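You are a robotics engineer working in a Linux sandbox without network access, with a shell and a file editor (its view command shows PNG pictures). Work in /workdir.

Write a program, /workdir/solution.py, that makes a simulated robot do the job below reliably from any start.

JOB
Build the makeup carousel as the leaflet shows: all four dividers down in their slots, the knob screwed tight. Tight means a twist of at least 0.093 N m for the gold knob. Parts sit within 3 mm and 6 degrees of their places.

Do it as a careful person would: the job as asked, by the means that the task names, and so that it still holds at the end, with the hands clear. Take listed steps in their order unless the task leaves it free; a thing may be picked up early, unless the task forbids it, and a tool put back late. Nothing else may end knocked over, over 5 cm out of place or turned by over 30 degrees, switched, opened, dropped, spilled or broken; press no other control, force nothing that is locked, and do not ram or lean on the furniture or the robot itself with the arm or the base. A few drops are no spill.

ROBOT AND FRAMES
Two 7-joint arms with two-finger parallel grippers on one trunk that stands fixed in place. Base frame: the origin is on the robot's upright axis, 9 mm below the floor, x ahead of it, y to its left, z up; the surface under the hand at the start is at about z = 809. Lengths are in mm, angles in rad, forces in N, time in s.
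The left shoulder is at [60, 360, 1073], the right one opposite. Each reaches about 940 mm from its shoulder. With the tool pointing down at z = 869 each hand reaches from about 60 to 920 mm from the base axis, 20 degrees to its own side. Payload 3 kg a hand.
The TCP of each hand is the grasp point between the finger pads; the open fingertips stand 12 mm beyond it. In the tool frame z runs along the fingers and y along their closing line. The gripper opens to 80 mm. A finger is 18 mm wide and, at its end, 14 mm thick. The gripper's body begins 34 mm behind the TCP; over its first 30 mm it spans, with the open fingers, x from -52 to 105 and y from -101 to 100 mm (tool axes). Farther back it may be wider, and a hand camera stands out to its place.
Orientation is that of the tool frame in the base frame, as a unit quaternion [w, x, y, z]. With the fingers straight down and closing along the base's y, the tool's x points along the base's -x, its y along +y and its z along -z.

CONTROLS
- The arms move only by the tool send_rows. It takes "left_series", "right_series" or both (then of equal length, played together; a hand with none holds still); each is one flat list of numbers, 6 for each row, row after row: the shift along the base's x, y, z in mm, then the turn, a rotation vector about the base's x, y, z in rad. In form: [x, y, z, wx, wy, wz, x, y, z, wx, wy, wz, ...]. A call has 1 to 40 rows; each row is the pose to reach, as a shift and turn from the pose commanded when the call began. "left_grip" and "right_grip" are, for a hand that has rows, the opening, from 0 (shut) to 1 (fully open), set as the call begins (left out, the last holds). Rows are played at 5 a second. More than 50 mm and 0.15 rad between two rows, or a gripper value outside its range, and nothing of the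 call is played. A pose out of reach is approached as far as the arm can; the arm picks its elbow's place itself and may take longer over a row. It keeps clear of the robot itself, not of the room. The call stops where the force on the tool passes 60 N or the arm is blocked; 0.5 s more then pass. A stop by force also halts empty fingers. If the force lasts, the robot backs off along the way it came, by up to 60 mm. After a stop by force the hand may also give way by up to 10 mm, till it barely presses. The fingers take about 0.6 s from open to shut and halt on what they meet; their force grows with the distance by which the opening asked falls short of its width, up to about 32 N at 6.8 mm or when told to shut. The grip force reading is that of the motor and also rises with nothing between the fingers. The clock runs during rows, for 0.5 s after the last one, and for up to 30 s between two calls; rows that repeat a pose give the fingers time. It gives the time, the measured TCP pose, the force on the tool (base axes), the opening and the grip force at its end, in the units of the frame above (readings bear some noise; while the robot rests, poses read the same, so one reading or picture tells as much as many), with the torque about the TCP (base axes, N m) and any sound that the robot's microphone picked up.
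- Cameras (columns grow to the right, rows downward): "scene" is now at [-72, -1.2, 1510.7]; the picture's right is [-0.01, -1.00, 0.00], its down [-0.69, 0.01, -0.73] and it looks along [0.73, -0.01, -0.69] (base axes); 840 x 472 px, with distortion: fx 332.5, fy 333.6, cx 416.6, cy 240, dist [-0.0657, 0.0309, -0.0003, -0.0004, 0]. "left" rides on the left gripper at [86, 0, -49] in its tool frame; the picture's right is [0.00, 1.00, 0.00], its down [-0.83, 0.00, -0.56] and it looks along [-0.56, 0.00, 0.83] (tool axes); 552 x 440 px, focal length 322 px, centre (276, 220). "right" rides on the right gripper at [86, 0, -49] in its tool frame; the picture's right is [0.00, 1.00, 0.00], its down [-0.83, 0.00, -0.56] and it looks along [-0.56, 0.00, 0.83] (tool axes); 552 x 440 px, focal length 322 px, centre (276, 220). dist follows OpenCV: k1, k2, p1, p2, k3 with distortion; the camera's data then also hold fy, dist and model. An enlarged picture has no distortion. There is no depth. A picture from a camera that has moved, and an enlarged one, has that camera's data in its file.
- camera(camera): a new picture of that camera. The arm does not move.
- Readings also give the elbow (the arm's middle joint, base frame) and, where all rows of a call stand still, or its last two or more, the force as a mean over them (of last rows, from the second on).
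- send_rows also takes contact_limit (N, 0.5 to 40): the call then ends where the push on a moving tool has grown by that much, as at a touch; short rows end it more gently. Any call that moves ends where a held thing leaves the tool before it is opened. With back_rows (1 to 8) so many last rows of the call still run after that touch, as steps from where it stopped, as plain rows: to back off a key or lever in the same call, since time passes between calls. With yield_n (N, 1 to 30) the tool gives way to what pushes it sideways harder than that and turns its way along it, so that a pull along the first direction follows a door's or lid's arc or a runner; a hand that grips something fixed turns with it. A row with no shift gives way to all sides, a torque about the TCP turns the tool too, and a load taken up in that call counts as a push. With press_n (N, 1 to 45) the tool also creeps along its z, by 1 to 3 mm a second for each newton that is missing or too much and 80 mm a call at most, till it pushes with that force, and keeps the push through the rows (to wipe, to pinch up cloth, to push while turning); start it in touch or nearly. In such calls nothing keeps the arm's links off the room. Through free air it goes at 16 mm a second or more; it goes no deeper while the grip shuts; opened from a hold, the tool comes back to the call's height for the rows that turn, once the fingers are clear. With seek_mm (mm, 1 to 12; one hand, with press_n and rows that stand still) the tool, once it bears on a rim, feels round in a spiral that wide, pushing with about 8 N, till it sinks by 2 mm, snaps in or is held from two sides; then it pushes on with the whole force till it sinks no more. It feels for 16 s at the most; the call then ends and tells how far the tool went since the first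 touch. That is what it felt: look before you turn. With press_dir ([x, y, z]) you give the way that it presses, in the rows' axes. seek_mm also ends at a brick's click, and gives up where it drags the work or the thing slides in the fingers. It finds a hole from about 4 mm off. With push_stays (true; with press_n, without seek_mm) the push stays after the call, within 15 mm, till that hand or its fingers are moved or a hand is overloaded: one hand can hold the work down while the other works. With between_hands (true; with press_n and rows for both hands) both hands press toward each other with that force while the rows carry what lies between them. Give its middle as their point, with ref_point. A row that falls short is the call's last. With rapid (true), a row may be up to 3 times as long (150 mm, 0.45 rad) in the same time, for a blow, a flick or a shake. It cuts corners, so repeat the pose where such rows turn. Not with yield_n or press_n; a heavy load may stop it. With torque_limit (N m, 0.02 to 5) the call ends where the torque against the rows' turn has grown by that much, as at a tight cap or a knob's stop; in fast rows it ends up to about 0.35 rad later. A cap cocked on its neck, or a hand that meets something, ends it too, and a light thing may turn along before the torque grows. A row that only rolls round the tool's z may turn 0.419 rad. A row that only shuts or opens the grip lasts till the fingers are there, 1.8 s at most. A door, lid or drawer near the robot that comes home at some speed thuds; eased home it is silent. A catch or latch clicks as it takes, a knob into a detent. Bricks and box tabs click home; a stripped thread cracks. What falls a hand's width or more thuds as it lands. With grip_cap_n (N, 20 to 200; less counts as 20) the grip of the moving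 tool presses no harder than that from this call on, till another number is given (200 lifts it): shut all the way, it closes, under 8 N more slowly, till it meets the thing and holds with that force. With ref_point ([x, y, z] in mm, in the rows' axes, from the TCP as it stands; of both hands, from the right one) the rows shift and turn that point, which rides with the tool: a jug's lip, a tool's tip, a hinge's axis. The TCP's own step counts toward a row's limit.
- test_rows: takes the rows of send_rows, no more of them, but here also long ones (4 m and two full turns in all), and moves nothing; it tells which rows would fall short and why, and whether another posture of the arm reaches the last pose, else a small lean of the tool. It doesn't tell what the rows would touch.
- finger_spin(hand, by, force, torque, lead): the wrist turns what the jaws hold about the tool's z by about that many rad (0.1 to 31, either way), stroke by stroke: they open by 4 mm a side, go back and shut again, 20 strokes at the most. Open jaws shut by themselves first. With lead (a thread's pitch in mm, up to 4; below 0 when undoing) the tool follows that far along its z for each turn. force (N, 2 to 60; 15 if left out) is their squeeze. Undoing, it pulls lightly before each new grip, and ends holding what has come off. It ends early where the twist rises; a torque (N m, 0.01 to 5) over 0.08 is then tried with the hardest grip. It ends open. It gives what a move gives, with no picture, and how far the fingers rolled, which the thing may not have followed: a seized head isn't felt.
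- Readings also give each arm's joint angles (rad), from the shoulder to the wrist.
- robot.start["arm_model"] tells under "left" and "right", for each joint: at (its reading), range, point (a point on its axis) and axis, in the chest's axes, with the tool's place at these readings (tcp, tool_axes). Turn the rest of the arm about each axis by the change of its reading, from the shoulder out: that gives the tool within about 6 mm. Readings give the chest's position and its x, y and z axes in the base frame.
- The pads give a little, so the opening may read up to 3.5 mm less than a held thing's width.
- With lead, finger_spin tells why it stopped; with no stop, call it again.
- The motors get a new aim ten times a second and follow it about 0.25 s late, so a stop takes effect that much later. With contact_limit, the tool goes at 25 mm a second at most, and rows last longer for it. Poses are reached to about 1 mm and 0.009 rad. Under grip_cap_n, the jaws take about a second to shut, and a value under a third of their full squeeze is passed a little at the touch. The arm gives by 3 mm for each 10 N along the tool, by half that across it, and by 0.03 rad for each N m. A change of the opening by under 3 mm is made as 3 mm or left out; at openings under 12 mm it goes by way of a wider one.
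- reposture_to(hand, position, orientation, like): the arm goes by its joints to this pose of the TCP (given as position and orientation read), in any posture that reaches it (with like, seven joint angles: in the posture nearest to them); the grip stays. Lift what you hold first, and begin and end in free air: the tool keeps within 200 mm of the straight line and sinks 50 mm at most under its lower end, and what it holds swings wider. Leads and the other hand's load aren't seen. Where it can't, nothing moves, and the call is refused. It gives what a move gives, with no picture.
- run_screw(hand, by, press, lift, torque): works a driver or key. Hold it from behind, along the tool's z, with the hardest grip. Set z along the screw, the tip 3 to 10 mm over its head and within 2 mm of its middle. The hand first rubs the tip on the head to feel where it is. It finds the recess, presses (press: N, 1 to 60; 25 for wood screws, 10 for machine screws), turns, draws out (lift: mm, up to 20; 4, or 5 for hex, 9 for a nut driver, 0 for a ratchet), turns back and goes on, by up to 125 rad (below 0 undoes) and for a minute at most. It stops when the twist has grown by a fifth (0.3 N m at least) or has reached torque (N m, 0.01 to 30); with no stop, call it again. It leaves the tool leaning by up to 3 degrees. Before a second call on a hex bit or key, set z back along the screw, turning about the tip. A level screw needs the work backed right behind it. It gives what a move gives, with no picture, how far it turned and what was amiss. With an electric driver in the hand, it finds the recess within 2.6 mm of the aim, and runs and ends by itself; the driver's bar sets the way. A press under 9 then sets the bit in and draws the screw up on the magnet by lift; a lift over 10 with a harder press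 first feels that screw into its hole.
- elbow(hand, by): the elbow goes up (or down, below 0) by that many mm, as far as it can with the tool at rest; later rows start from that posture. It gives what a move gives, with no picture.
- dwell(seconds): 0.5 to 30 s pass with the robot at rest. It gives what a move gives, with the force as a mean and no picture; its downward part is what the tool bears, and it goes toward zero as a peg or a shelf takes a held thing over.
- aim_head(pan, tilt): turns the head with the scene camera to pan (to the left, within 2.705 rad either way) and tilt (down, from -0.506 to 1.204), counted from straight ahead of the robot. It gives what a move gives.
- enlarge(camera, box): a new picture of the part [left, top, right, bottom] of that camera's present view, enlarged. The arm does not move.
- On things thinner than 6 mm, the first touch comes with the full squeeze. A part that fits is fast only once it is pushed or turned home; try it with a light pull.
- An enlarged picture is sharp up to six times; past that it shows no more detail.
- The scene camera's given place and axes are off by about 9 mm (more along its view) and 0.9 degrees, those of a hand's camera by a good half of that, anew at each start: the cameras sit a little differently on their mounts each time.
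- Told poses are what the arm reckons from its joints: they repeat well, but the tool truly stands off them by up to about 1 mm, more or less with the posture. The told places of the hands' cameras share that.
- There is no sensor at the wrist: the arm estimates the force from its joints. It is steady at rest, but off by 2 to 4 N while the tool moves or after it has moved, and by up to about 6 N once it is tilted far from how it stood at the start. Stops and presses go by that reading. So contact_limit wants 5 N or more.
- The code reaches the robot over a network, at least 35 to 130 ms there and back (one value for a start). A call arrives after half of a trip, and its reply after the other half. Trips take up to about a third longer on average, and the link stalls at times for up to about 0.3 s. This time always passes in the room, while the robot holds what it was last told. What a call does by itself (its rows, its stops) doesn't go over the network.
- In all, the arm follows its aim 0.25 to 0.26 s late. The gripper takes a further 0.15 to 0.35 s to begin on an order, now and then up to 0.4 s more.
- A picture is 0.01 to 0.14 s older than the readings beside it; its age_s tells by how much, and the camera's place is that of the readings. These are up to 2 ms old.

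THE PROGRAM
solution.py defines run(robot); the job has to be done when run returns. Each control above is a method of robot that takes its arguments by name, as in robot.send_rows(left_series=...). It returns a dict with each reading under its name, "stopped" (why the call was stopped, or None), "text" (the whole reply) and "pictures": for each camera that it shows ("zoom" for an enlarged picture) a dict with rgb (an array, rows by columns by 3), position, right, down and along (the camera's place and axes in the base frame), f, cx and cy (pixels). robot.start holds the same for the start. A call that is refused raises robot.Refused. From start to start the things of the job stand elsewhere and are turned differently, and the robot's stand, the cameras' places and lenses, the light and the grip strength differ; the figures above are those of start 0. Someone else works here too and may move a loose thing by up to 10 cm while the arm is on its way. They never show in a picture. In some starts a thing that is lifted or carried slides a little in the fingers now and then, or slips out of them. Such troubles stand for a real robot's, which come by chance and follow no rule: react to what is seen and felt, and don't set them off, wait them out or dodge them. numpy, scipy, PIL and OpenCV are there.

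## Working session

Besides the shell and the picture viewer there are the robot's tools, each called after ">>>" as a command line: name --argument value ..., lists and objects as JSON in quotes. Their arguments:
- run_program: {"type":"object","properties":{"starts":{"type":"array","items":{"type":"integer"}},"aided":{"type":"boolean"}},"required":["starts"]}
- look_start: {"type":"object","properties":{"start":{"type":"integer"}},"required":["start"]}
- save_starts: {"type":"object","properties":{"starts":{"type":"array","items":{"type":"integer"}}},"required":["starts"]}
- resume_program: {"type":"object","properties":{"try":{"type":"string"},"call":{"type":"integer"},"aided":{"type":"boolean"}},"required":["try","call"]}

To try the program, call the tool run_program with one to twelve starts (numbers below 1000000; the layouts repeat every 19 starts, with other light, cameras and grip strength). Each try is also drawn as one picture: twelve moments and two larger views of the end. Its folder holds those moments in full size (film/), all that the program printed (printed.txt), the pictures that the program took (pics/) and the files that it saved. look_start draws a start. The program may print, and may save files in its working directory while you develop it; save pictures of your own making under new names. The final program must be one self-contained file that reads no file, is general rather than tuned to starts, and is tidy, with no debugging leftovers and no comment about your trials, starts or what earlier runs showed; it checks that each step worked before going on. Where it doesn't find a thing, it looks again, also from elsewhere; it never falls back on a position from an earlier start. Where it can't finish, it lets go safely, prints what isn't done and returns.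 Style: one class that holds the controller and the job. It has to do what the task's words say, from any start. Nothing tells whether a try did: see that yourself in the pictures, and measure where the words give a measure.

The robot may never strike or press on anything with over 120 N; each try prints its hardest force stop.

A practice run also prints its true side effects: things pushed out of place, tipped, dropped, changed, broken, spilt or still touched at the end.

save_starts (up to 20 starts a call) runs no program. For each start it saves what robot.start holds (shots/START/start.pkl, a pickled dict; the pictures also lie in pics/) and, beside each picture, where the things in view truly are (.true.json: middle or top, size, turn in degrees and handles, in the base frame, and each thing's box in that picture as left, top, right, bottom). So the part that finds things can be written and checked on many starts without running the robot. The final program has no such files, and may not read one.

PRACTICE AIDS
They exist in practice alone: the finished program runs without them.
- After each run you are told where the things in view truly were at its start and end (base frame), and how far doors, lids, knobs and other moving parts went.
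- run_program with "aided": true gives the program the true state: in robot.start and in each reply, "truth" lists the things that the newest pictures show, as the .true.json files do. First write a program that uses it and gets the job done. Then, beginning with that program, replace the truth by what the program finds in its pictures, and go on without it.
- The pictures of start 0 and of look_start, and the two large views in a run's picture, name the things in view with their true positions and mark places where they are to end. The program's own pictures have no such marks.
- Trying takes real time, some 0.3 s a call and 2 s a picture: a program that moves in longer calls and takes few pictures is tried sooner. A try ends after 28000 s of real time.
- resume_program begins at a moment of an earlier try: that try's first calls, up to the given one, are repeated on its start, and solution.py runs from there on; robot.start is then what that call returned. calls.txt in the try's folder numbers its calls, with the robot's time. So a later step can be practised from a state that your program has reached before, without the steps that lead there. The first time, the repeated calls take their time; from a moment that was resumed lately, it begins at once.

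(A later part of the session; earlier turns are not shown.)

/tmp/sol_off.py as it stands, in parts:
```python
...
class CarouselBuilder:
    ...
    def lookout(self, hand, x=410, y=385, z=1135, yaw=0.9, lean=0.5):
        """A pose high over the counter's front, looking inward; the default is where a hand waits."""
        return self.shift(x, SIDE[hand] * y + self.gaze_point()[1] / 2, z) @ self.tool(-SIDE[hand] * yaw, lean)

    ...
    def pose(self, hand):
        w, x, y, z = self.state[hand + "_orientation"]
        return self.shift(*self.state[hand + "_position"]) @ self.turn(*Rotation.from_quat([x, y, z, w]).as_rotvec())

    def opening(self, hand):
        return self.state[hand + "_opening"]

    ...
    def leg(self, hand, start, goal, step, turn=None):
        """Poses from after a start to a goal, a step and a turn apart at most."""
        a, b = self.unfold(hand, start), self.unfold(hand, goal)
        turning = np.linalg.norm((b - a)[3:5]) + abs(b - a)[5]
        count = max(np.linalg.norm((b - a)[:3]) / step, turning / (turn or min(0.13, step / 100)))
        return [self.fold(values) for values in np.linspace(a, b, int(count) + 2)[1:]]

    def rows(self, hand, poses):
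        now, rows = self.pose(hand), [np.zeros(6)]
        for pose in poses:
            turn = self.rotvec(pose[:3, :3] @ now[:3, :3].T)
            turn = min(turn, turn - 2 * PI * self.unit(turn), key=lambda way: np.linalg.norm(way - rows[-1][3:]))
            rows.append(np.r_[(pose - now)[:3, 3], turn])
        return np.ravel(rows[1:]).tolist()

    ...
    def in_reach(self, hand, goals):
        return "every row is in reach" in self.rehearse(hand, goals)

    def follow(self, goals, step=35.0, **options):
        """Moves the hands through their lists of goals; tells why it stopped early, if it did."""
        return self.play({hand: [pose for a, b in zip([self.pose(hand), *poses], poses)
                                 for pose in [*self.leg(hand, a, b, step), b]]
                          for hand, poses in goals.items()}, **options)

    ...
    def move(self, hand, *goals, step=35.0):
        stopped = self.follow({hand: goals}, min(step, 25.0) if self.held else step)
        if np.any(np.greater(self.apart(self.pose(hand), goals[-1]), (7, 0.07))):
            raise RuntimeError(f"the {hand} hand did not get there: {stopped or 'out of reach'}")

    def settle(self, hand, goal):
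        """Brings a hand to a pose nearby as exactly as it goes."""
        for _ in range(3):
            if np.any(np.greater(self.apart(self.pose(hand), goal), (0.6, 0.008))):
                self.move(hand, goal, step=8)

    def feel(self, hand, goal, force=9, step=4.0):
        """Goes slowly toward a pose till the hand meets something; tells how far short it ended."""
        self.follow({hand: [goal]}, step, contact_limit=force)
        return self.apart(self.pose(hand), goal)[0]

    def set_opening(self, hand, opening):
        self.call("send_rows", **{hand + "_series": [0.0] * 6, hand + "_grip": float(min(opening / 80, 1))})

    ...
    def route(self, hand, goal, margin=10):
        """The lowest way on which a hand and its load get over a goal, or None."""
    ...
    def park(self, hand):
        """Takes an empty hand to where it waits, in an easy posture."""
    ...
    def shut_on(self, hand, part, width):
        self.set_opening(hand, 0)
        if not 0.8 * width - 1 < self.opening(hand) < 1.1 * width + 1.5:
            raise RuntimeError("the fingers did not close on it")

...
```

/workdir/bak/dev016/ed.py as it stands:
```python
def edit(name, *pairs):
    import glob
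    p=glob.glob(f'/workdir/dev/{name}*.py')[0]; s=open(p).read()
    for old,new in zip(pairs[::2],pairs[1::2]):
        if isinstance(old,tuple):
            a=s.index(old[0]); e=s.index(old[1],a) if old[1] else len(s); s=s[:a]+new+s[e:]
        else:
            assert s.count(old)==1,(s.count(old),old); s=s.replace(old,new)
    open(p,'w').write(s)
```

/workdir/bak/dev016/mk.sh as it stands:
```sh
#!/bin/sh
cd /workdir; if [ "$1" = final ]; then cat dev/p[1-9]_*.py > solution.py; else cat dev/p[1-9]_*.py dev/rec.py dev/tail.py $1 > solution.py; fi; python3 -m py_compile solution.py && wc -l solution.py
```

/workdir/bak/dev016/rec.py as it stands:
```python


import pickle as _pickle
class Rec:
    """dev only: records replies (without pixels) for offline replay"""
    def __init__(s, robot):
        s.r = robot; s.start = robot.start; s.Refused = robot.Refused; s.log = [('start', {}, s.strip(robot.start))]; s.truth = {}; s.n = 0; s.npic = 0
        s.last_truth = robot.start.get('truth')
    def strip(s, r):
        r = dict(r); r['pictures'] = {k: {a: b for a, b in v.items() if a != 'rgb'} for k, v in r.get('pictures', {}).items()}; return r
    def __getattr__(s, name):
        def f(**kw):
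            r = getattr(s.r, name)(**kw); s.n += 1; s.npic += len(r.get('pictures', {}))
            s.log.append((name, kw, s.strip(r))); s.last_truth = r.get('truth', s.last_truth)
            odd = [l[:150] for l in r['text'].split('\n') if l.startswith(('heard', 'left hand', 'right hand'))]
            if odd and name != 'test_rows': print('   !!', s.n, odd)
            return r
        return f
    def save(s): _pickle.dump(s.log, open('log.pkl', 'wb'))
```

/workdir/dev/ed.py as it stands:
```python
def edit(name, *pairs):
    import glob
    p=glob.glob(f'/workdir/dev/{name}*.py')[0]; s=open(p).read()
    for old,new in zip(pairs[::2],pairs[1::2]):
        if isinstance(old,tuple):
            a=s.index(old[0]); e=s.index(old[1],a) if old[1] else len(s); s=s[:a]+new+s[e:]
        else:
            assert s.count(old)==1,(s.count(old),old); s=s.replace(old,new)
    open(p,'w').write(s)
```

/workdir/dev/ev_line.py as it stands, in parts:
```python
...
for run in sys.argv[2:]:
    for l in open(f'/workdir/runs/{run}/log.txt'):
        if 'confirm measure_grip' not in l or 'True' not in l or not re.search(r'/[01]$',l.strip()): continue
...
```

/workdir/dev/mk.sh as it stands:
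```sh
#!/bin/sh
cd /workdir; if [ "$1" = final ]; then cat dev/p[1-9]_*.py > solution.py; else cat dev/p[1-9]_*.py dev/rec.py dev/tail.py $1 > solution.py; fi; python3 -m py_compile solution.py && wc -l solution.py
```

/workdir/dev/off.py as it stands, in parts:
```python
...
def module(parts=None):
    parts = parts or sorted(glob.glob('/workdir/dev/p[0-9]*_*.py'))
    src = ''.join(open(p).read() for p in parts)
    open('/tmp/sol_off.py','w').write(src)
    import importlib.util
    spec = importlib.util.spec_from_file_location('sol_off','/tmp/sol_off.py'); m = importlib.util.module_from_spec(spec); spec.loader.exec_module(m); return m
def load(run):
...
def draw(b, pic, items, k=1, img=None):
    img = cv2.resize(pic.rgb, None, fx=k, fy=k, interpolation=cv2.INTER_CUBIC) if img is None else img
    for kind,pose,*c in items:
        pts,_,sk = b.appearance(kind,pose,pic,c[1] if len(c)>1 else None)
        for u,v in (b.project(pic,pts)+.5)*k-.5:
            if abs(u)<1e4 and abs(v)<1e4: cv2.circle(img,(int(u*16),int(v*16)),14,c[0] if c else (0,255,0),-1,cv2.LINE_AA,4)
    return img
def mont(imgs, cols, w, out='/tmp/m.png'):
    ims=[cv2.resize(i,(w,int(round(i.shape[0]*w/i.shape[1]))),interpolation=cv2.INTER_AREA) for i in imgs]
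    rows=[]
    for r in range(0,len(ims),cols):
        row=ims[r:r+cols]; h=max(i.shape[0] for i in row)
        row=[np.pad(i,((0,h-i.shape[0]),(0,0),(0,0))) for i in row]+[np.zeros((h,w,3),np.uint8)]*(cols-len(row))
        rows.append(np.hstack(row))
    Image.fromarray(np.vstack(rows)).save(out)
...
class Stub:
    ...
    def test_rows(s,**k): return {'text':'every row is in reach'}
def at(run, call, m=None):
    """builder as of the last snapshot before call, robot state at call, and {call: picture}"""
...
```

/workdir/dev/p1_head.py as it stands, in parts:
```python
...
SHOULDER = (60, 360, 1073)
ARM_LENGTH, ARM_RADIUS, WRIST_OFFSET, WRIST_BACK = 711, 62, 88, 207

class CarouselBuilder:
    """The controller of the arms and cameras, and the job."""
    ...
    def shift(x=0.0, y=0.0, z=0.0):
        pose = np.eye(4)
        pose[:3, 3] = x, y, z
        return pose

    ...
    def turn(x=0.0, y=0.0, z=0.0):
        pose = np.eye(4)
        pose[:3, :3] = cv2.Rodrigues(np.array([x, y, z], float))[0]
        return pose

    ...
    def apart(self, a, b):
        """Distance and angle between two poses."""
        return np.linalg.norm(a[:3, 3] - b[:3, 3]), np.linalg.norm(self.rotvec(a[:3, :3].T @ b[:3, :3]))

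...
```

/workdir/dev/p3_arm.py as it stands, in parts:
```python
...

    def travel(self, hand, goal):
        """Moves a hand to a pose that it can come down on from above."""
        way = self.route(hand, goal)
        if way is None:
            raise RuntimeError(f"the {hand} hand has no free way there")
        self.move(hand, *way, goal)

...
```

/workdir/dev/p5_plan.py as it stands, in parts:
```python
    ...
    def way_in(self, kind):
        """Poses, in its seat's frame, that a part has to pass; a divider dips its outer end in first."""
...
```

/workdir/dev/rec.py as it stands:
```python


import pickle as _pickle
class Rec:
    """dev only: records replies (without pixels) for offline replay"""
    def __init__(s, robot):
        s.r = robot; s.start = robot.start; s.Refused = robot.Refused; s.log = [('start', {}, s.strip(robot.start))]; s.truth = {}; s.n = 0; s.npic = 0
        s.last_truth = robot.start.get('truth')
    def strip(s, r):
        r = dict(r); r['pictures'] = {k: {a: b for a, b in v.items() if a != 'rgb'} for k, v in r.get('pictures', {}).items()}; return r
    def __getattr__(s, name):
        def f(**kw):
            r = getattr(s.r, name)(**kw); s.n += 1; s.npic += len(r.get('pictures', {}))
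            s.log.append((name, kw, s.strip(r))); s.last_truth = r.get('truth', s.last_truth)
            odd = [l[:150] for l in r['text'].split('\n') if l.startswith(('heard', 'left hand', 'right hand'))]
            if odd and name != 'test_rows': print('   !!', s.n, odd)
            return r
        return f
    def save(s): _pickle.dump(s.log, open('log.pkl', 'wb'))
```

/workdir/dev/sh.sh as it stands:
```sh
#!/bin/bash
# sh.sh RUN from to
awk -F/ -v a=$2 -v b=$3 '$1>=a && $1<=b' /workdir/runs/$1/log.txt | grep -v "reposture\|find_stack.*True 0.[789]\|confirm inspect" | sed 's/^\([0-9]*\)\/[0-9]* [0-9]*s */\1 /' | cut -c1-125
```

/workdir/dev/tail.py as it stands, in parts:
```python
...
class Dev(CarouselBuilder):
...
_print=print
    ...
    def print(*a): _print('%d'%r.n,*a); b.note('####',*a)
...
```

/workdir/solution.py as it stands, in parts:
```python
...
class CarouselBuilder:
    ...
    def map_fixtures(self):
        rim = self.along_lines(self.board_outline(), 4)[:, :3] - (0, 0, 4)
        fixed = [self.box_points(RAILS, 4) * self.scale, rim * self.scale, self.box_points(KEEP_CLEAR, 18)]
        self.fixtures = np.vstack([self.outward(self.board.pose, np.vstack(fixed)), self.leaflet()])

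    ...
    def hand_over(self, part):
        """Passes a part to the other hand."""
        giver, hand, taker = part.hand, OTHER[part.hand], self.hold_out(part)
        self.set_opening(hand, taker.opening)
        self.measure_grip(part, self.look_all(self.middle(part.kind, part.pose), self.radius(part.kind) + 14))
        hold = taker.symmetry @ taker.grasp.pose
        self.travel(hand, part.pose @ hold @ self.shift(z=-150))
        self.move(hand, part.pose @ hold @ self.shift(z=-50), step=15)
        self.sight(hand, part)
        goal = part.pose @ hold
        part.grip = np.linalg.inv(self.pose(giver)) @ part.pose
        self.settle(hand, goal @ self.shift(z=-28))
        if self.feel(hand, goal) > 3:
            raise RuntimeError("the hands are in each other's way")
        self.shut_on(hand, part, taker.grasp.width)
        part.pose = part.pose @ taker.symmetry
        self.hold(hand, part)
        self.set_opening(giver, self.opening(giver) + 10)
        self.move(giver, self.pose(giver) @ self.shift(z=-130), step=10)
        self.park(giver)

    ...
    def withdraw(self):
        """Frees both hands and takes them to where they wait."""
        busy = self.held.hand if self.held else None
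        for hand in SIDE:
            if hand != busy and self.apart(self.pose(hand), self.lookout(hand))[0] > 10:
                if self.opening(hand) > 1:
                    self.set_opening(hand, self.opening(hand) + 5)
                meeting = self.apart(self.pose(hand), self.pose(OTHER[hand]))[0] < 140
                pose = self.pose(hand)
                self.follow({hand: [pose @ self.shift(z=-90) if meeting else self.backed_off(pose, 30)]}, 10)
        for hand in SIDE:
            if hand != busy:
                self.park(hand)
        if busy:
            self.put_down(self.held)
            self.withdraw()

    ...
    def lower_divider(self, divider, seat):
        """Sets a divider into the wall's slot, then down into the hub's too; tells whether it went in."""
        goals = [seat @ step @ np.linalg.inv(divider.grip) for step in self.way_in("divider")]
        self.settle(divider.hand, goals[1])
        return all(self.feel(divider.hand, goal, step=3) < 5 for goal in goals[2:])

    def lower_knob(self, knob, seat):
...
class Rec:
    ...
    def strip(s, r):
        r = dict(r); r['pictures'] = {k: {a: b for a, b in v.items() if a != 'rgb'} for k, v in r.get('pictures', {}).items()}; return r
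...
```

```bash
cd /workdir/dev && sh sh.sh 020_start13 301 670 | grep -v "take_stock\|reposture\|make_out\|hunted\|!!\|inspect" | cut -c1-135; cat > op.py <<'E'
"""op.py RUN from to: compact calls"""
import pickle,sys,numpy as np
log=pickle.load(open(f'/workdir/runs/{sys.argv[1]}/log.pkl','rb')); A=list(map(int,sys.argv[2:]))
for a,b in zip(A[::2],A[1::2]):
  for i in range(a,b+1):
    n,kw,r=log[i]
    if n!='send_rows': continue
    h='left' if 'left_series' in kw else 'right'; s=np.reshape(kw[h+'_series'],(-1,6))
    print(i,'%.0fs'%r['clock'],h[0],len(s),s[-1].round(1).tolist(),kw.get(h+'_grip',''),np.round(r[h+'_position']).astype(int).tolist(),'op',r['left_opening'],r['right_opening'],'gf',r[h+'_grip_force'],'F',r[h+'_force'],'j',np.round(r[h+'_joint angles'][:3],1).tolist(),(r['stopped'] or '')[:70])
  print()
E
python3 op.py 020_start13 131 136 159 165 231 235 293 295
```

```text
315 choose divider left final False cost 0.8 open 72.62 [618.36, 241.68, 819.06, 0.28, -0.01, -1.81] cpu 2.27
318 confirm sight divider True 0.94 1 err [0.0, -0.0, -1.1] tilt 69/70
320 feel short 2.12 [-0.9, -1.3, 4.3] 
330 confirm measure_grip divider True 0.8 3 err [-0.4, 0.1, -0.8] tilt 78/79
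330 grip [10.55, -0.38, 12.48] d [0.51, 0.33, 0.51] [0.08, 0.27, -0.03] 55.1
334 confirm sight divider True 0.83 2 err [-0.8, 0.1, -0.7] tilt 78/79
338 feel short 28.2 [2.1, 0.7, 2.6] 
338 #### divider: the hands are in each other's way
345 feel short 3.57 [-1.1, -2.5, 0.7] STOP
356 choose divider left final False cost 0.67 open 72.62 [633.03, 115.95, 816.21, 0.01, -0.0, -2.09] cpu 2.94
359 confirm sight divider True 0.94 1 err [-0.4, 0.0, -1.7] tilt 89/90
361 feel short 1.08 [0.3, -1.7, 0.5] STOP
366 #### divider: it slipped out of the fingers
383 choose divider left final False cost 1.34 open 72.62 [639.9, 168.68, 815.94, -0.01, 0.02, 0.08] cpu 2.32
386 confirm sight divider True 0.93 1 err [-0.4, -0.4, -1.6] tilt 89/90
388 feel short 1.02 [-1.4, -2.9, 1.8] 
398 confirm measure_grip divider True 0.78 3 err [0.1, -0.5, -1.4] tilt 77/78
398 grip [-11.0, -0.16, 11.66] d [0.04, -0.01, 0.32] [-0.12, 0.97, -0.08] 55.1
402 confirm sight divider True 0.76 2 err [-0.7, -0.6, -0.8] tilt 77/78
406 feel short 29.76 [1.1, 0.3, 2.3] 
406 #### divider: the hands are in each other's way
413 feel short 3.65 [0.0, -3.3, -0.9] STOP
424 choose divider left final False cost 0.67 open 72.62 [633.59, 116.84, 816.36, 0.0, 0.01, -1.05] cpu 3.07
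427 confirm sight divider True 0.93 1 err [-0.7, -0.2, -1.7] tilt 89/90
429 feel short 1.2 [0.0, -2.8, 4.3] 
439 confirm measure_grip divider True 0.79 3 err [-0.1, -0.6, -1.2] tilt 78/78
439 grip [0.47, -0.15, 11.31] d [-0.12, 0.14, 0.01] [-0.04, 0.97, -0.2] 55.1
443 confirm sight divider True 0.76 2 err [-0.4, -0.5, -1.1] tilt 77/78
447 feel short 29.77 [0.6, 0.6, 2.8] 
447 #### divider: the hands are in each other's way
454 feel short 3.58 [0.8, -3.3, 2.0] STOP
465 choose divider left final False cost 0.79 open 58.96 [644.0, 122.49, 816.26, -0.0, -0.0, 0.52] cpu 3.02
468 confirm sight divider True 0.91 1 err [0.0, 0.6, -2.1] tilt 90/90
470 feel short 1.19 [1.0, -0.7, 2.0] 
481 confirm measure_grip divider True 0.77 3 err [0.2, -1.2, 0.2] tilt 38/38
481 grip [12.3, 0.33, 11.05] d [1.49, -0.52, -0.31] [0.11, 0.63, -0.15] 41.5
485 confirm sight divider True 0.78 2 err [0.7, -1.0, 0.3] tilt 38/38
487 feel short 0.42 [1.8, -1.8, 1.1] 
501 confirm measure_grip divider True 0.73 3 err [0.1, 0.5, 0.4] tilt 1/1
501 grip [-2.09, 0.12, 24.99] d [-0.43, -0.11, 1.12] [0.31, -0.03, -0.11] 2.3
507 feel short 0.31 [1.9, -0.1, 2.1] 
508 feel short 0.56 [1.9, -0.2, 1.9] 
509 feel short 2.82 [0.2, 0.9, 8.7] 
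524 choose divider left final True cost 0.01 open 18.6 [662.85, 297.78, 843.55, -0.3, 0.02, -1.63] cpu 1.16
527 confirm sight divider True 0.68 1 err [-1.7, -1.1, -2.5] tilt 0/6
529 feel short 0.79 [-0.1, -2.1, -1.2] 
539 confirm measure_grip divider True 0.73 3 err [0.3, 0.3, 0.7] tilt 1/3
539 grip [-7.21, 0.18, 21.4] d [1.52, 0.14, -0.29] [-0.48, 0.65, -0.35] 2.0
542 feel short 0.27 [-0.5, -3.3, -1.3] 
543 feel short 1.08 [0.8, -4.3, -0.6] 
544 feel short 5.01 [-0.6, -3.8, 5.5] 
550 confirm measure_grip divider True 0.73 3 err [0.4, 0.7, 1.3] tilt 0/3
550 grip [-6.85, 0.2, 21.08] d [0.36, 0.02, -0.32] [-0.21, -0.26, 0.09] 2.0
553 feel short 0.22 [-0.7, -4.1, -1.1] 
554 feel short 0.58 [0.4, -2.7, -0.7] 
555 feel short 5.53 [-0.4, -3.1, -0.8] STOP
561 confirm measure_grip divider True 0.74 3 err [-0.3, 0.1, 1.9] tilt 0/3
561 grip [-6.86, 0.14, 21.04] d [-0.01, -0.06, -0.03] [0.13, 0.0, 0.06] 2.0
566 feel short 0.7 [-0.2, -2.8, -0.5] 
567 feel short 0.96 [0.5, -3.6, 0.2] 
568 feel short 5.39 [0.5, -4.3, 1.0] STOP
569 #### divider: it does not go in
571 feel short 6.35 [0.9, -1.3, -0.9] STOP
583 choose divider left final False cost 0.59 open 72.62 [626.93, 104.2, 815.88, -0.01, 0.01, -2.1] cpu 5.42
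586 confirm sight divider True 0.92 1 err [-0.4, 1.0, -1.8] tilt 88/90
588 feel short 1.33 [-0.3, -0.6, 2.6] 
598 confirm measure_grip divider True 0.76 3 err [-0.5, -0.7, -1.2] tilt 45/45
598 grip [-10.35, 0.41, 11.83] d [0.15, 0.28, 0.21] [-0.09, -0.75, -0.21] 55.1
600 #### divider: the right hand did not get there: out of reach
606 feel short 2.78 [0.0, -2.4, -1.3] STOP
618 choose divider left final False cost 0.58 open 72.62 [628.6, 125.5, 815.42, 0.0, 0.0, -1.05] cpu 2.44
621 confirm sight divider True 0.92 1 err [-0.5, -0.1, -1.7] tilt 88/90
623 feel short 0.87 [-0.3, -2.5, 1.9] 
633 confirm measure_grip divider True 0.75 3 err [-0.1, 0.1, -1.2] tilt 45/45
633 grip [-9.59, 0.3, 11.61] d [1.24, 0.0, 0.47] [0.07, -0.25, 0.07] 55.1
637 confirm sight divider True 0.67 2 err [-1.1, 0.7, 0.0] tilt 46/45
640 feel short 0.74 [1.7, 0.9, 3.2] 
651 #### divider: it slipped out of the fingers
667 choose NONE divider [183.45, -505.98, -6.11] [0.02, 0.8, -0.59] err [212.6, -491.2, -54.0] tilt 127/0
667 #### divider: no hand can get at it
131 227s l 1 [0.0, 0.0, 0.0, 0.0, 0.0, 0.0] 0.0 [618, 300, 844] op 2.0 79.5 gf 38.3 F [1.2, -1.3, -0.9] j [0.5, 0.5, -0.5] 
132 229s l 5 [0.2, 0.1, 27.8, -0.0, 0.0, -0.0]  [618, 300, 871] op 2.0 79.5 gf 38.4 F [0.5, -2.2, -1.4] j [0.6, 0.4, -0.5] 
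136 234s l 9 [10.8, -129.6, 8.0, -0.0, -0.0, -0.4]  [624, 228, 876] op 0.0 79.5 gf 29.4 F [0.9, -2.8, 1.2] j [0.6, 0.4, -0.5] stopped in row 6 (left hand): the held thing left the tool; the comman

159 315s l 1 [0.0, 0.0, 0.0, 0.0, 0.0, 0.0] 0.0 [640, 277, 826] op 55.1 79.5 gf 38.3 F [-0.8, -2.6, 0.2] j [0.6, 0.6, -0.5] 
160 317s l 6 [-0.2, -0.4, 28.3, -0.0, 0.0, 0.0]  [639, 276, 855] op 55.1 79.5 gf 38.5 F [-1.5, -1.2, 0.2] j [0.6, 0.5, -0.5] 
165 322s l 22 [-0.6, -22.5, 31.5, -0.3, 0.4, 2.1]  [639, 257, 885] op 31.0 79.5 gf 0.1 F [1.4, -1.2, -0.3] j [0.7, 0.4, -0.6] stopped in row 21 (left hand): the held thing left the tool; the comma

231 449s l 1 [0.0, 0.0, 0.0, 0.0, 0.0, 0.0] 0.0 [643, 122, 816] op 55.1 79.8 gf 38.0 F [-0.5, -2.1, 2.5] j [0.6, 0.6, -0.2] 
232 450s l 5 [0.4, -0.5, 27.2, -0.0, -0.0, -0.0]  [643, 122, 842] op 55.1 79.8 gf 38.2 F [1.4, -1.7, 0.0] j [0.6, 0.6, -0.2] 
235 454s l 21 [-6.6, 120.0, 50.1, -1.0, -0.1, 0.9]  [641, 167, 861] op 22.3 79.8 gf 0.1 F [0.7, -1.6, 0.3] j [0.3, 0.4, 0.0] stopped in row 9 (left hand): the held thing left the tool; the comman

293 569s r 8 [4.8, 19.2, -19.4, -0.0, -0.0, 0.0]  [634, 207, 911] op 41.5 14.5 gf 0.1 F [1.2, -0.3, 2.4] j [0.8, 0.8, -0.1] 
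294 570s r 1 [0.0, 0.0, 0.0, 0.0, 0.0, 0.0] 0.0 [634, 208, 910] op 0.0 2.3 gf 37.6 F [2.0, 0.2, 3.0] j [0.9, 0.8, -0.1] stopped in row 1 (left hand): the held thing left the tool; the comman
295 573s l 10 [-14.9, 63.4, 62.1, 0.0, 0.0, 0.0]  [633, 302, 963] op 0.0 2.3 gf 29.5 F [0.4, -3.6, -2.5] j [-0.1, 0.2, 0.0] 
```

```bash
cd /workdir/dev && python3 op.py 020_start13 191 203 641 651 | cut -c1-150; python3 - <<'E'
import pickle,numpy as np
log=pickle.load(open('/workdir/runs/020_start13/log.pkl','rb'))
for i in (191,192,193,194,195):
    n,kw,r=log[i]
    if n=='test_rows':
        h='left' if 'left_series' in kw else 'right'; print(i,h,np.reshape(kw[h+'_series'],(-1,6)).round(1).tolist(),r['text'][:100])
for i in (195,199,200,286,287,331,332,482,483,599,600,634,635): print(i,np.round(log[i][2].get('right_joint angles',0),1),log[i][2].get('right_elbow'),log[i][2].get('right_position'))
E
cat > res.py <<'E'
"""res.py RUN CALL [body.py]: builds solution.py for resume_program at a snapshot call (prints the snapshots near it)"""
import pickle,sys,base64,zlib,os
run,call=sys.argv[1],int(sys.argv[2]); st=pickle.load(open(f'/workdir/runs/{run}/states.pkl','rb')); log=pickle.load(open(f'/workdir/runs/{run}/log.pkl','rb'))
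k=max(k for k in st if k<=call); state={}
for n,kw,r in log[:k+1]:
    if n not in('camera','enlarge','test_rows'): state.update(r)
state['pictures']=log[0][2]['pictures']; d=pickle.loads(st[k]); d.pop('fixtures')
blob=base64.b85encode(zlib.compress(pickle.dumps((d,state))))
open('/tmp/extra.py','w').write(f'''

import base64 as _b64, zlib as _z
_D,_S=_pickle.loads(_z.decompress(_b64.b85decode({blob!r})))
for _c,_p in _S['pictures'].items(): _p['rgb']=np.zeros((472,840,3) if _c=='scene' else (440,552,3),np.uint8)
UNTIL={os.environ.get('UNTIL')!r}
class Resumed(Dev):
    def find_kit(s):
        s.robot.start=_S; s.robot.log[0]=('start',{{}},s.robot.strip(_S)); s.state=dict(_S); fresh=vars(s.parts[0]); vars(s).update(_D); s.dividers=s.parts[3:7]; s.count=0
        for p in s.parts: vars(p).update({{k:v for k,v in fresh.items() if k not in vars(p)}})
        s.map_fixtures()
    def add(s,part):
        if part.fitted: return
        s.count+=1
        if UNTIL and s.count>int(UNTIL): raise RuntimeError('practice ends')
        super().add(part)
Dev=Resumed
'''+(open(sys.argv[3]).read() if len(sys.argv)>3 else ''))
os.system('sh /workdir/dev/mk.sh /tmp/extra.py'); print('resume',run,'at call',k)
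E
sed -n '178,186p' ../runs/020_start13/calls.txt | cut -c1-100
```

```text
193 382s l 21 [-15.1, 17.6, 51.2, -0.5, -0.8, -0.9]  [630, 238, 894] op 41.8 79.5 gf 38.2 F [1.0, -1.5, -2.0] j [-0.5, 0.4, 0.6] 
195 384s r 1 [0.0, 0.0, 0.0, 0.0, 0.0, 0.0] 0.1825 [410, -427, 1135] op 41.8 14.8 gf 0.0 F [0.4, 2.4, 2.5] j [0.1, -0.8, -0.5] 
199 392s r 28 [166.5, 533.4, -131.5, -0.7, -1.4, 1.9]  [576, 106, 1003] op 41.8 14.8 gf 0.0 F [0.9, 1.2, 3.6] j [2.6, -1.1, -1.8] 
200 394s r 8 [38.0, 69.8, -61.7, 0.0, 0.0, 0.0]  [614, 176, 942] op 41.8 14.8 gf 0.1 F [1.7, -0.9, 1.9] j [2.9, -1.4, -1.8] 
203 396s r 4 [8.3, 15.1, -14.1, -0.0, 0.0, -0.0]  [622, 188, 930] op 41.8 14.8 gf 0.0 F [0.2, 0.5, 3.9] j [2.9, -1.7, -1.6] 

641 1232s r 1 [0.0, 0.0, 0.0, 0.0, 0.0, 0.0] 0.0 [624, 212, 900] op 55.1 2.0 gf 37.6 F [1.7, 1.3, 2.9] j [1.2, 0.9, -0.5] 
642 1234s l 1 [0.0, 0.0, 0.0, 0.0, 0.0, 0.0] 0.81375 [638, 242, 892] op 65.0 2.0 gf 0.0 F [-0.3, -1.6, -1.4] j [-1.0, 0.8, 1.2] 
643 1237s l 15 [-59.6, 91.7, 70.3, 0.0, 0.0, 0.0]  [577, 333, 963] op 65.0 2.0 gf 0.1 F [1.5, -1.5, -2.4] j [-1.6, 0.4, 1.5] 
644 1241s l 15 [-167.3, 9.7, 172.4, 0.2, 0.6, 0.5]  [410, 343, 1134] op 65.0 2.0 gf 0.0 F [0.0, -2.6, -0.7] j [-2.8, 0.9, 2.7] 
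645 1242s l 1 [0.0, 0.0, 0.0, 0.0, 0.0, 0.0] 1.0 [410, 343, 1134] op 80.0 2.0 gf 0.0 F [-0.1, -2.7, -0.6] j [-2.8, 0.9, 2.7] 
650 1255s r 17 [-22.9, -77.4, 26.9, -0.6, 0.5, -0.8]  [600, 135, 927] op 80.0 2.0 gf 38.6 F [0.4, 1.7, 1.1] j [1.6, 1.0, -1.1] 
651 1257s r 17 [-38.0, -145.4, 0.1, 0.0, 0.0, 0.0]  [582, 64, 1002] op 80.0 0.0 gf 29.0 F [1.2, 2.7, 2.4] j [1.7, 0.8, -1.2] stopped in row 9 (right h

191 left [[-5.0, 5.9, 17.1, -0.2, -0.2, -0.3], [-10.1, 11.7, 34.1, -0.4, -0.5, -0.7], [-15.1, 17.6, 51.2, -0.5, -0.8, -0.9], [-41.1, 67.0, 93.4, -0.5, -0.8, -0.9], [-63.4, 109.4, 129.6, -0.5, -0.8, -0.9]] every row is in reach
192 right [[33.5, 106.2, -27.1, -0.1, -0.2, 0.4], [67.1, 212.3, -54.1, -0.2, -0.5, 0.8], [100.6, 318.5, -81.2, -0.3, -0.8, 1.2], [134.1, 424.7, -108.3, -0.4, -1.1, 1.6], [167.6, 530.9, -135.3, -0.7, -1.4, 1.9], [197.3, 587.3, -183.6, -0.7, -1.4, 1.9], [227.8, 645.2, -233.0, -0.7, -1.4, 1.9]] right hand would fall short: row 5, 6, 7 (row 5: the arm would meet the other arm; short by 53.0 mm 
194 right [[0.0, 0.0, 0.0, 0.0, 0.0, 0.0], [33.5, 106.2, -27.1, -0.1, -0.2, 0.4], [67.1, 212.3, -54.1, -0.2, -0.5, 0.8], [100.6, 318.5, -81.2, -0.3, -0.8, 1.2], [134.1, 424.6, -108.3, -0.4, -1.1, 1.6], [167.6, 530.8, -135.3, -0.7, -1.4, 1.9], [167.6, 530.8, -135.3, -0.7, -1.4, 1.9], [197.3, 587.2, -183.6, -0.7, -1.4, 1.9], [227.8, 645.1, -233.0, -0.7, -1.4, 1.9]] every row is in reach
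195 [ 0.1 -0.8 -0.5  2.7  0.1  1.  -1.2] [-121.0, -422.0, 1338.0] [409.6, -426.9, 1135.2]
199 [ 2.6 -1.1 -1.8  1.9 -1.8  0.4 -1.6] [355.1, -435.0, 1191.8] [576.0, 105.9, 1003.4]
200 [ 2.9 -1.4 -1.8  1.6 -1.9  0.5 -1.7] [384.9, -371.9, 1101.0] [613.9, 176.2, 942.2]
286 [ 0.8  0.4 -0.2  1.8  1.3  0.6 -0.5] [207.1, -225.9, 1331.9] [612.2, 98.7, 1009.5]
287 [ 0.8  0.7 -0.1  1.6  1.3  0.5 -0.5] [243.9, -175.1, 1270.0] [627.7, 171.9, 941.2]
331 [ 2.6 -1.2 -1.8  2.  -1.8  0.4 -1.6] [362.0, -450.0, 1159.2] [575.8, 103.9, 1000.2]
332 [ 2.9 -1.4 -1.9  1.6 -1.9  0.4 -1.7] [384.9, -371.0, 1107.0] [613.7, 173.9, 939.8]
482 [ 0.6  0.8 -0.5  1.1  1.2  1.7 -2.9] [303.8, -235.1, 1250.1] [698.0, 15.5, 1081.8]
483 [ 0.8  0.8 -0.5  1.3  1.2  1.5 -2.9] [284.9, -199.1, 1246.0] [663.3, 85.6, 1019.2]
599 [ 2.9 -1.  -1.8  2.1  0.8 -0.6 -0.9] [343.9, -360.0, 1235.0] [555.5, 103.2, 982.1]
600 [ 2.9 -1.  -1.8  2.1  0.8 -0.6 -0.9] [343.9, -360.0, 1235.0] [555.5, 103.2, 982.2]
634 [ 1.3  0.4 -0.6  2.   2.2  0.4 -1.5] [150.2, -187.0, 1334.9] [554.9, 106.3, 980.2]
635 [ 1.2  0.7 -0.5  1.7  2.2  0.4 -1.4] [182.1, -122.0, 1260.9] [601.3, 175.7, 925.7]
178 356.4 s send_rows
179 356.4 s enlarge
180 360.7 s send_rows
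181 362.0 s reposture_to
182 362.1 s enlarge
183 363.9 s test_rows
184 365.1 s send_rows
185 369.1 s send_rows
186 369.2 s enlarge
```

```bash
cd /workdir/dev && python3 - <<'E'
from off import *
m=module(); log=pickle.load(open('/workdir/runs/020_start13/log.pkl','rb')); b=m.CarouselBuilder(Stub(log[0][2])); G=[]
for i in (199,286,482,599,634):
    j=max(k for k in range(i) if log[k][0]=='send_rows'); b.state.update(log[j][2]); s=np.reshape(log[i][1]['right_series'],(-1,6))[-1]; p=b.pose('right'); g=b.turn(*s[3:])@p; g[:3,3]=p[:3,3]+s[:3]; G.append(g.round(5).tolist())
open('/tmp/body.py','w').write(f'''
class Exp(Dev):
    def build(s):
        s.find_kit(); h='right'; J=lambda:np.round(s.state[h+'_joint angles'],1).tolist()
        for g in np.array({G}):
            for via in (s.lookout(h,600,330,1080,0.6,0.1),):
                s.follow({{h:[via]}}); a=J(); ok=s.in_reach(h,[g,g@s.shift(z=150)]); s.follow({{h:[g]}}); c=J(); s.follow({{h:[g@s.shift(z=150)]}},15); _print(ok,a,c,J(),round(s.apart(s.pose(h),g@s.shift(z=150))[0]))
                s.follow({{h:[g]}}); s.park(h)
        g=np.array({G[0]}); rows=s.leg(h,s.pose(h),g,35)+s.leg(h,g,g@s.shift(z=150),25); _print(len(rows),s.robot.test_rows(right_series=s.rows(h,rows))['text'])
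Dev=Exp
''')
E
python3 res.py 020_start13 182 /tmp/body.py
```

```text
1717 solution.py
resume 020_start13 at call 182
```

>>> resume_program --try "020_start13" --call 182 --aided true

```text
start 13: the program ran to its end; ended at 382 s after 7 calls; force stops 0; side effects: none; picture: runs/021_start13/film.png
truly, at the start (base frame, mm): carousel foot middle [607.0, -42.0, 885.0], turned -30.0 degrees; steel bearing middle [555.0, -162.0, 809.0], turned 10.0 degrees; large carousel tray middle [672.0, 129.0, 828.0], turned -81.0 degrees; gold spacer middle [533.0, -405.0, 824.0], turned 83.0 degrees; small carousel tray middle [686.0, -222.0, 818.0], turned -93.0 degrees; pink lipstick plate middle [637.0, -441.0, 813.0], turned -149.0 degrees; pink divider middle [618.0, 286.0, 827.0], turned -93.0 degrees; pink divider middle [662.0, 283.0, 827.0], turned -93.0 degrees; pink divider middle [707.0, 281.0, 827.0], turned -93.0 degrees; pink divider middle [752.0, 278.0, 827.0], turned -93.0 degrees; gold knob middle [579.0, -276.0, 820.0], turned -127.0 degrees; spare toothbrush head middle [836.0, 217.0, 836.0], turned -93.0 degrees; spare toothbrush head middle [838.0, 247.0, 836.0], turned -93.0 degrees; carousel work board middle [655.0, -43.0, 807.0], turned -93.0 degrees; lipstick cap middle [596.0, 253.0, 680.0], turned -89.0 degrees; tweezers middle [850.0, 311.0, 801.0], turned -13.0 degrees
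truly, at the end (base frame, mm): carousel foot middle [612.0, -31.0, 885.0], turned -28.0 degrees; large carousel tray middle [612.0, -32.0, 850.0], turned 67.0 degrees; gold spacer middle [532.0, -405.0, 824.0], turned 83.0 degrees; small carousel tray middle [686.0, -222.0, 818.0], turned -93.0 degrees; pink lipstick plate middle [637.0, -441.0, 813.0], turned -149.0 degrees; pink divider middle [657.0, 223.0, 807.0], turned 10.0 degrees; pink divider middle [664.0, 283.0, 827.0], turned -93.0 degrees; pink divider middle [707.0, 281.0, 827.0], turned -93.0 degrees; pink divider middle [752.0, 278.0, 827.0], turned -93.0 degrees; gold knob middle [579.0, -276.0, 820.0], turned -127.0 degrees
truly, parts that move: dabber dish slides from 0 (shut) to 4 (open) mm: -0 at the start, -0 to -0 on the way, -0 at the end; nail care drawer slides from 0 (shut) to 425 (open) mm: 0 at the start, 0 to 0 on the way, 0 at the end; face powder lid turns from 0 (shut) to 120 (open) degrees: -0 at the start, -0 to -0 on the way, -0 at the end; makeup drawer slides from 0 (shut) to 425 (open) mm: 52.7 at the start, 52.7 to 52.7 on the way, 52.7 at the end
True [0.2, -0.1, -0.2, 2.1, 0.0, 1.0, -0.7] [-0.1, 0.6, 1.0, 2.1, 0.8, -0.2, -3.7] [0.4, 0.9, 0.6, 1.6, 0.4, -0.1, -3.3] 1
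}); s.park(h)
                       ~~~~~~^^^
  File "solution.py", line 825, in park
    self.call("reposture_to", hand=hand, position=lookout[:3, 3].tolist(), orientation=[w, x, y, z],
    ~~~~~~~~~^^^^^^^^^^^^^^^^^^^^^^^^^^^^^^^^^^^^^^^^^^^^^^^^^^^^^^^^^^^^^^^^^^^^^^^^^^^^^^^^^^^^^^^
              like=self.rest_joints[hand])
              ^^^^^^^^^^^^^^^^^^^^^^^^^^^^
  File "solution.py", line 1667, in call
    r=super().call(control,**k)
  File "solution.py", line 644, in call
    reply = getattr(self.robot, control)(**arguments)
  File "solution.py", line 1631, in f
    r = getattr(s.r, name)(**kw); s.n += 1; s.npic += len(r.get('pictures', {}))
           ~~~~~~~~~~~~^^
Refused: it found no way there; nothing moved

[('pink divider', 90), ('pink divider', 6)] cpu 0 pics 0
```

```bash
cd /workdir/dev && python3 - <<'E'
from ed import edit
edit('p3', ('    def travel(self, hand, goal):',None),'''    def waiting(self, hand):
        return self.apart(self.pose(hand), self.lookout(hand))[0] < 10

    def ease(self, hand, pose, joints):
        """Brings an arm at a pose in free air near to the given joint angles, if it finds a way."""
        if abs(np.subtract(self.state[hand + "_joint angles"], joints)).max() > 0.5:
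            x, y, z, w = Rotation.from_matrix(pose[:3, :3]).as_quat().tolist()
            with contextlib.suppress(self.robot.Refused):
                self.call("reposture_to", hand=hand, position=pose[:3, 3].tolist(), orientation=[w, x, y, z], like=joints)

    def set_out(self, hand):
        """Takes a waiting hand straight ahead, so that its elbow comes over the shoulder and not round it."""
        ahead = self.lookout(hand, 640, 350, 1130, 0.6, 0)
        way = self.route(hand, ahead) if self.waiting(hand) else None
        if way:
            self.follow({hand: [*way, ahead]})
            self.ease(hand, ahead, ARM_AHEAD)

    def travel(self, hand, goal):
        """Moves a hand to a pose that it can come down on from above."""
        self.set_out(hand)
        way = self.route(hand, goal)
        if way is None:
            raise RuntimeError(f"the {hand} hand has no free way there")
        self.move(hand, *way, goal)

    def park(self, hand):
        """Takes an empty hand to where it waits, in an easy posture."""
        lookout = self.lookout(hand)
        if not self.waiting(hand):
            self.follow({hand: [*(self.route(hand, lookout) or [self.shift(z=150) @ self.pose(hand)]), lookout]})
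        if self.opening(hand) < 70:
            self.set_opening(hand, 80)
        self.ease(hand, lookout, self.rest_joints[hand])

''')
edit('p1','ARM_LENGTH, ARM_RADIUS','ARM_AHEAD = [0.0, 0.05, 0.0, 1.85, 0.0, 1.25, -0.6]  # joint angles with the elbow up and the fingers down\nARM_LENGTH, ARM_RADIUS')
edit('p6','if hand != busy and self.apart(self.pose(hand), self.lookout(hand))[0] > 10:','if hand != busy and not self.waiting(hand):')
s=open('/tmp/body.py').read().replace('s.follow({h:[via]})','s.set_out(h)').replace('s.park(h)\n','s.park(h); _print("   parked",J())\n'); open('/tmp/body.py','w').write(s)
E
python3 res.py 020_start13 182 /tmp/body.py
```

```text
1734 solution.py
resume 020_start13 at call 182
```

>>> resume_program --try "020_start13" --call 182 --aided true

```text
start 13: the program ran to its end; ended at 463 s after 33 calls; force stops 0; side effects: none; picture: runs/022_start13/film.png
truly, at the start (base frame, mm): carousel foot middle [607.0, -42.0, 885.0], turned -30.0 degrees; steel bearing middle [555.0, -162.0, 809.0], turned 10.0 degrees; large carousel tray middle [672.0, 129.0, 828.0], turned -81.0 degrees; gold spacer middle [533.0, -405.0, 824.0], turned 83.0 degrees; small carousel tray middle [686.0, -222.0, 818.0], turned -93.0 degrees; pink lipstick plate middle [637.0, -441.0, 813.0], turned -149.0 degrees; pink divider middle [618.0, 286.0, 827.0], turned -93.0 degrees; pink divider middle [662.0, 283.0, 827.0], turned -93.0 degrees; pink divider middle [707.0, 281.0, 827.0], turned -93.0 degrees; pink divider middle [752.0, 278.0, 827.0], turned -93.0 degrees; gold knob middle [579.0, -276.0, 820.0], turned -127.0 degrees; spare toothbrush head middle [836.0, 217.0, 836.0], turned -93.0 degrees; spare toothbrush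 head middle [838.0, 247.0, 836.0], turned -93.0 degrees; carousel work board middle [655.0, -43.0, 807.0], turned -93.0 degrees; lipstick cap middle [596.0, 253.0, 680.0], turned -89.0 degrees; tweezers middle [850.0, 311.0, 801.0], turned -13.0 degrees
truly, at the end (base frame, mm): carousel foot middle [612.0, -31.0, 885.0], turned -28.0 degrees; large carousel tray middle [612.0, -32.0, 850.0], turned 67.0 degrees; gold spacer middle [532.0, -405.0, 824.0], turned 83.0 degrees; small carousel tray middle [686.0, -222.0, 818.0], turned -93.0 degrees; pink lipstick plate middle [637.0, -441.0, 813.0], turned -149.0 degrees; pink divider middle [657.0, 223.0, 807.0], turned 10.0 degrees; pink divider middle [664.0, 283.0, 827.0], turned -93.0 degrees; pink divider middle [707.0, 281.0, 827.0], turned -93.0 degrees; pink divider middle [752.0, 278.0, 827.0], turned -93.0 degrees; gold knob middle [579.0, -276.0, 820.0], turned -127.0 degrees
truly, parts that move: dabber dish slides from 0 (shut) to 4 (open) mm: -0 at the start, -0 to -0 on the way, -0 at the end; roller set lid turns from 0 (shut) to 92 (open) degrees: -0 at the start, -0 to -0 on the way, -0 at the end; wax warmer dial turns from 0 (shut) to 140 (open) degrees: 0 at the start, 0 to 0 on the way, 0 at the end; face powder lid turns from 0 (shut) to 120 (open) degrees: -0 at the start, -0 to -0 on the way, -0 at the end
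True [0.2, 0.1, -0.3, 1.8, 0.0, 1.2, -0.7] [-0.1, 0.6, 1.0, 2.1, 0.8, -0.2, -3.7] [0.3, 0.9, 0.6, 1.6, 0.4, -0.1, -3.3] 1
   parked [0.2, -0.9, -0.5, 2.7, 0.1, 1.0, -1.1]
True [0.3, 0.1, -0.3, 1.8, 0.0, 1.2, -0.7] [0.6, 0.4, 0.1, 1.9, 1.2, 0.5, -0.5] [0.7, 0.8, 0.1, 1.4, 1.2, 0.4, -0.4] 1
   parked [0.0, -0.8, -0.4, 2.7, 0.2, 1.0, -1.2]
True [0.1, 0.1, -0.2, 1.8, 0.0, 1.2, -0.7] [0.1, 0.7, 0.4, 1.2, 0.6, 1.4, -2.7] [0.2, 0.8, 0.4, 1.3, 0.7, 1.1, -2.8] 0
   parked [0.2, -0.9, -0.5, 2.7, 0.1, 1.0, -1.1]
True [0.3, 0.1, -0.3, 1.8, 0.0, 1.2, -0.7] [0.8, 0.4, 0.0, 1.9, 2.3, 0.2, -1.7] [0.8, 0.8, 0.1, 1.4, 2.1, 0.1, -1.5] 1
   parked [-0.0, -0.8, -0.3, 2.7, 0.3, 1.1, -1.3]
True [-0.0, 0.1, -0.1, 1.8, 0.0, 1.2, -0.7] [0.5, 0.4, 0.3, 1.9, 2.4, 0.1, -1.9] [0.6, 0.9, 0.3, 1.3, 2.2, 0.0, -1.8] 1
   parked [-0.2, -0.8, -0.1, 2.7, 0.4, 1.1, -1.4]
30 every row is in reach
[('pink divider', 90), ('pink divider', 6)] cpu 1 pics 0
```

```bash
cd /workdir/dev && python3 - <<'E'
from ed import edit
edit('p1','[0.0, 0.05, 0.0, 1.85, 0.0, 1.25, -0.6]','[0.1, 0.1, -0.15, 1.8, 0.0, 1.2, -0.7]')
edit('p6','''        self.shut_on(hand, part, taker.grasp.width)
''','''        self.held = None  # the new grip may twist it out of the old one
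        try:
            self.shut_on(hand, part, taker.grasp.width)
        finally:
            self.held = part
''',
'''        goals = [seat @ step @ np.linalg.inv(divider.grip) for step in self.way_in("divider")]
        self.settle(divider.hand, goals[1])
        return all(self.feel(divider.hand, goal, step=3) < 5 for goal in goals[2:])
''','''        _, dipped, *goals = [seat @ step @ np.linalg.inv(divider.grip) for step in self.way_in("divider")]
        self.settle(divider.hand, dipped)
        return all(self.feel(divider.hand, goal, step=3) < slack for goal, slack in zip(goals, (4, 5, 9)))
''')
import pickle,glob,numpy as np,re
for d in sorted(glob.glob('/workdir/runs/0[12][05-9]_*')):
    try: L=open(d+'/log.txt').read()
    except OSError: continue
    log=pickle.load(open(d+'/log.pkl','rb')); T={t['name']:t for t in log[0][2]['truth']}
    D=[t['centre'] for t in log[0][2]['truth'] if 'divider' in t['name']]; B=[t for n,kw,r in log for t in (r.get('truth') or []) if 'work board' in t['name']][0]
    g=[l.split('gauge ')[1] for l in L.split('\n') if 'gauge' in l]
    z=[float(x) for x in re.findall(r'sight .* err \[.*, (.*)\]',L)]
    if len(g)>1: print(d[-11:],'true',round(max(B['size'])/8.21,1),g[0][:6],g[1][:6],re.findall(r'err (\[.*\])',g[0]+'\n'+g[1]),'sight z',np.median(z or [0]))
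E
```

```text
/015_start0 true 101.6 101.47 101.31 ['[0.2, -1.2, 0.1]', '[0.1, -0.9, 0.2]'] sight z -0.44999999999999996
/015_start1 true 100.0 99.71  99.4 [ ['[-0.2, -1.8, 0.3]', '[-0.1, -1.4, 0.5]'] sight z -0.6
/016_start0 true 101.6 101.48 101.2  ['[0.2, -1.2, 0.1]', '[-0.0, -0.9, 0.2]'] sight z -0.25
/016_start2 true 104.4 101.48 103.97 ['[-0.7, -0.0, 1.3]', '[-0.7, -0.1, 0.3]'] sight z 0.25
/016_start3 true 101.3 100.96 100.85 ['[-1.2, 1.0, -0.1]', '[-1.1, 0.6, 0.5]'] sight z 0.05
/016_start4 true 100.7 100.69 100.6  ['[-0.1, -0.8, 1.2]', '[0.0, -0.0, 0.8]'] sight z 0.2
017_start10 true 102.2 102.13 101.86 ['[-0.3, -0.2, 0.5]', '[-0.3, -0.2, 0.9]'] sight z 0.3
/017_start5 true 101.9 101.67 101.63 ['[-0.0, -0.0, -0.3]', '[-0.0, 0.1, 0.1]'] sight z -0.1
/017_start7 true 99.6 99.88  99.51  ['[1.3, 1.1, 0.3]', '[0.6, 0.7, 1.0]'] sight z -0.1
/017_start8 true 101.9 101.74 101.67 ['[0.5, 1.5, -0.1]', '[-0.1, 0.7, 0.3]'] sight z 0.0
018_start10 true 102.2 102.11 101.89 ['[-0.4, -0.1, 0.6]', '[-0.4, -0.1, 0.9]'] sight z -0.1
018_start16 true 100.2 99.77  99.7 [ ['[-0.6, 0.2, 0.4]', '[-0.5, -0.2, 0.4]'] sight z -0.1
019_start10 true 102.2 102.11 101.9  ['[-0.2, -0.0, 0.2]', '[-0.3, -0.2, 0.8]'] sight z -0.1
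019_start11 true 99.0 99.45  99.21  ['[0.1, 1.3, -1.0]', '[0.3, 0.5, -1.1]'] sight z -0.2
019_start12 true 97.3 97.39  97.13  ['[0.3, 1.5, -1.8]', '[-0.3, 0.5, -0.6]'] sight z -0.3
/019_start6 true 100.4 100.02 100.04 ['[0.3, -0.6, -0.1]', '[0.4, -0.6, 0.1]'] sight z 0.2
/019_start8 true 101.9 101.84 101.64 ['[0.6, 1.2, -0.2]', '[-0.1, 0.7, -0.0]'] sight z 0.1
/019_start9 true 99.6 99.12  99.63  ['[-0.1, 0.8, -0.6]', '[0.3, 0.3, -0.8]'] sight z -0.55
020_start11 true 99.0 99.27  99.08  ['[-0.3, 1.8, -0.3]', '[0.6, 0.3, -1.1]'] sight z -0.5
020_start13 true 97.7 97.74  97.63  ['[-0.1, -1.1, -1.5]', '[-0.5, -0.7, -1.1]'] sight z -1.55
020_start14 true 100.1 100.4  100.35 ['[0.6, -1.2, -2.3]', '[-0.2, -0.2, -1.3]'] sight z -0.8
```

```bash
cd /workdir/dev && sh sh.sh 020_start13 652 668 | cut -c1-140; python3 - <<'E'
from off import *
m,b,P=at('020_start13',667); part=b.parts[4]; ks=sorted(P)[-3:]
mont([draw(b,P[k],[('divider',part.pose)],2) for k in ks],3,600)
E
```

```text
652 ####    !! 652 ['heard: thud']
658 inspect divider False [-33.17, -54.34, 133.15]
661 confirm take_stock divider False 0.54 3 
667 confirm make_out divider False 0.47 3 
667 confirm make_out divider True 0.69 3 err [212.6, -491.2, -54.0] tilt 127/0
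667 hunted cpu 124.03
667 choose NONE divider [183.45, -505.98, -6.11] [0.02, 0.8, -0.59] err [212.6, -491.2, -54.0] tilt 127/0
667 #### divider: no hand can get at it
```

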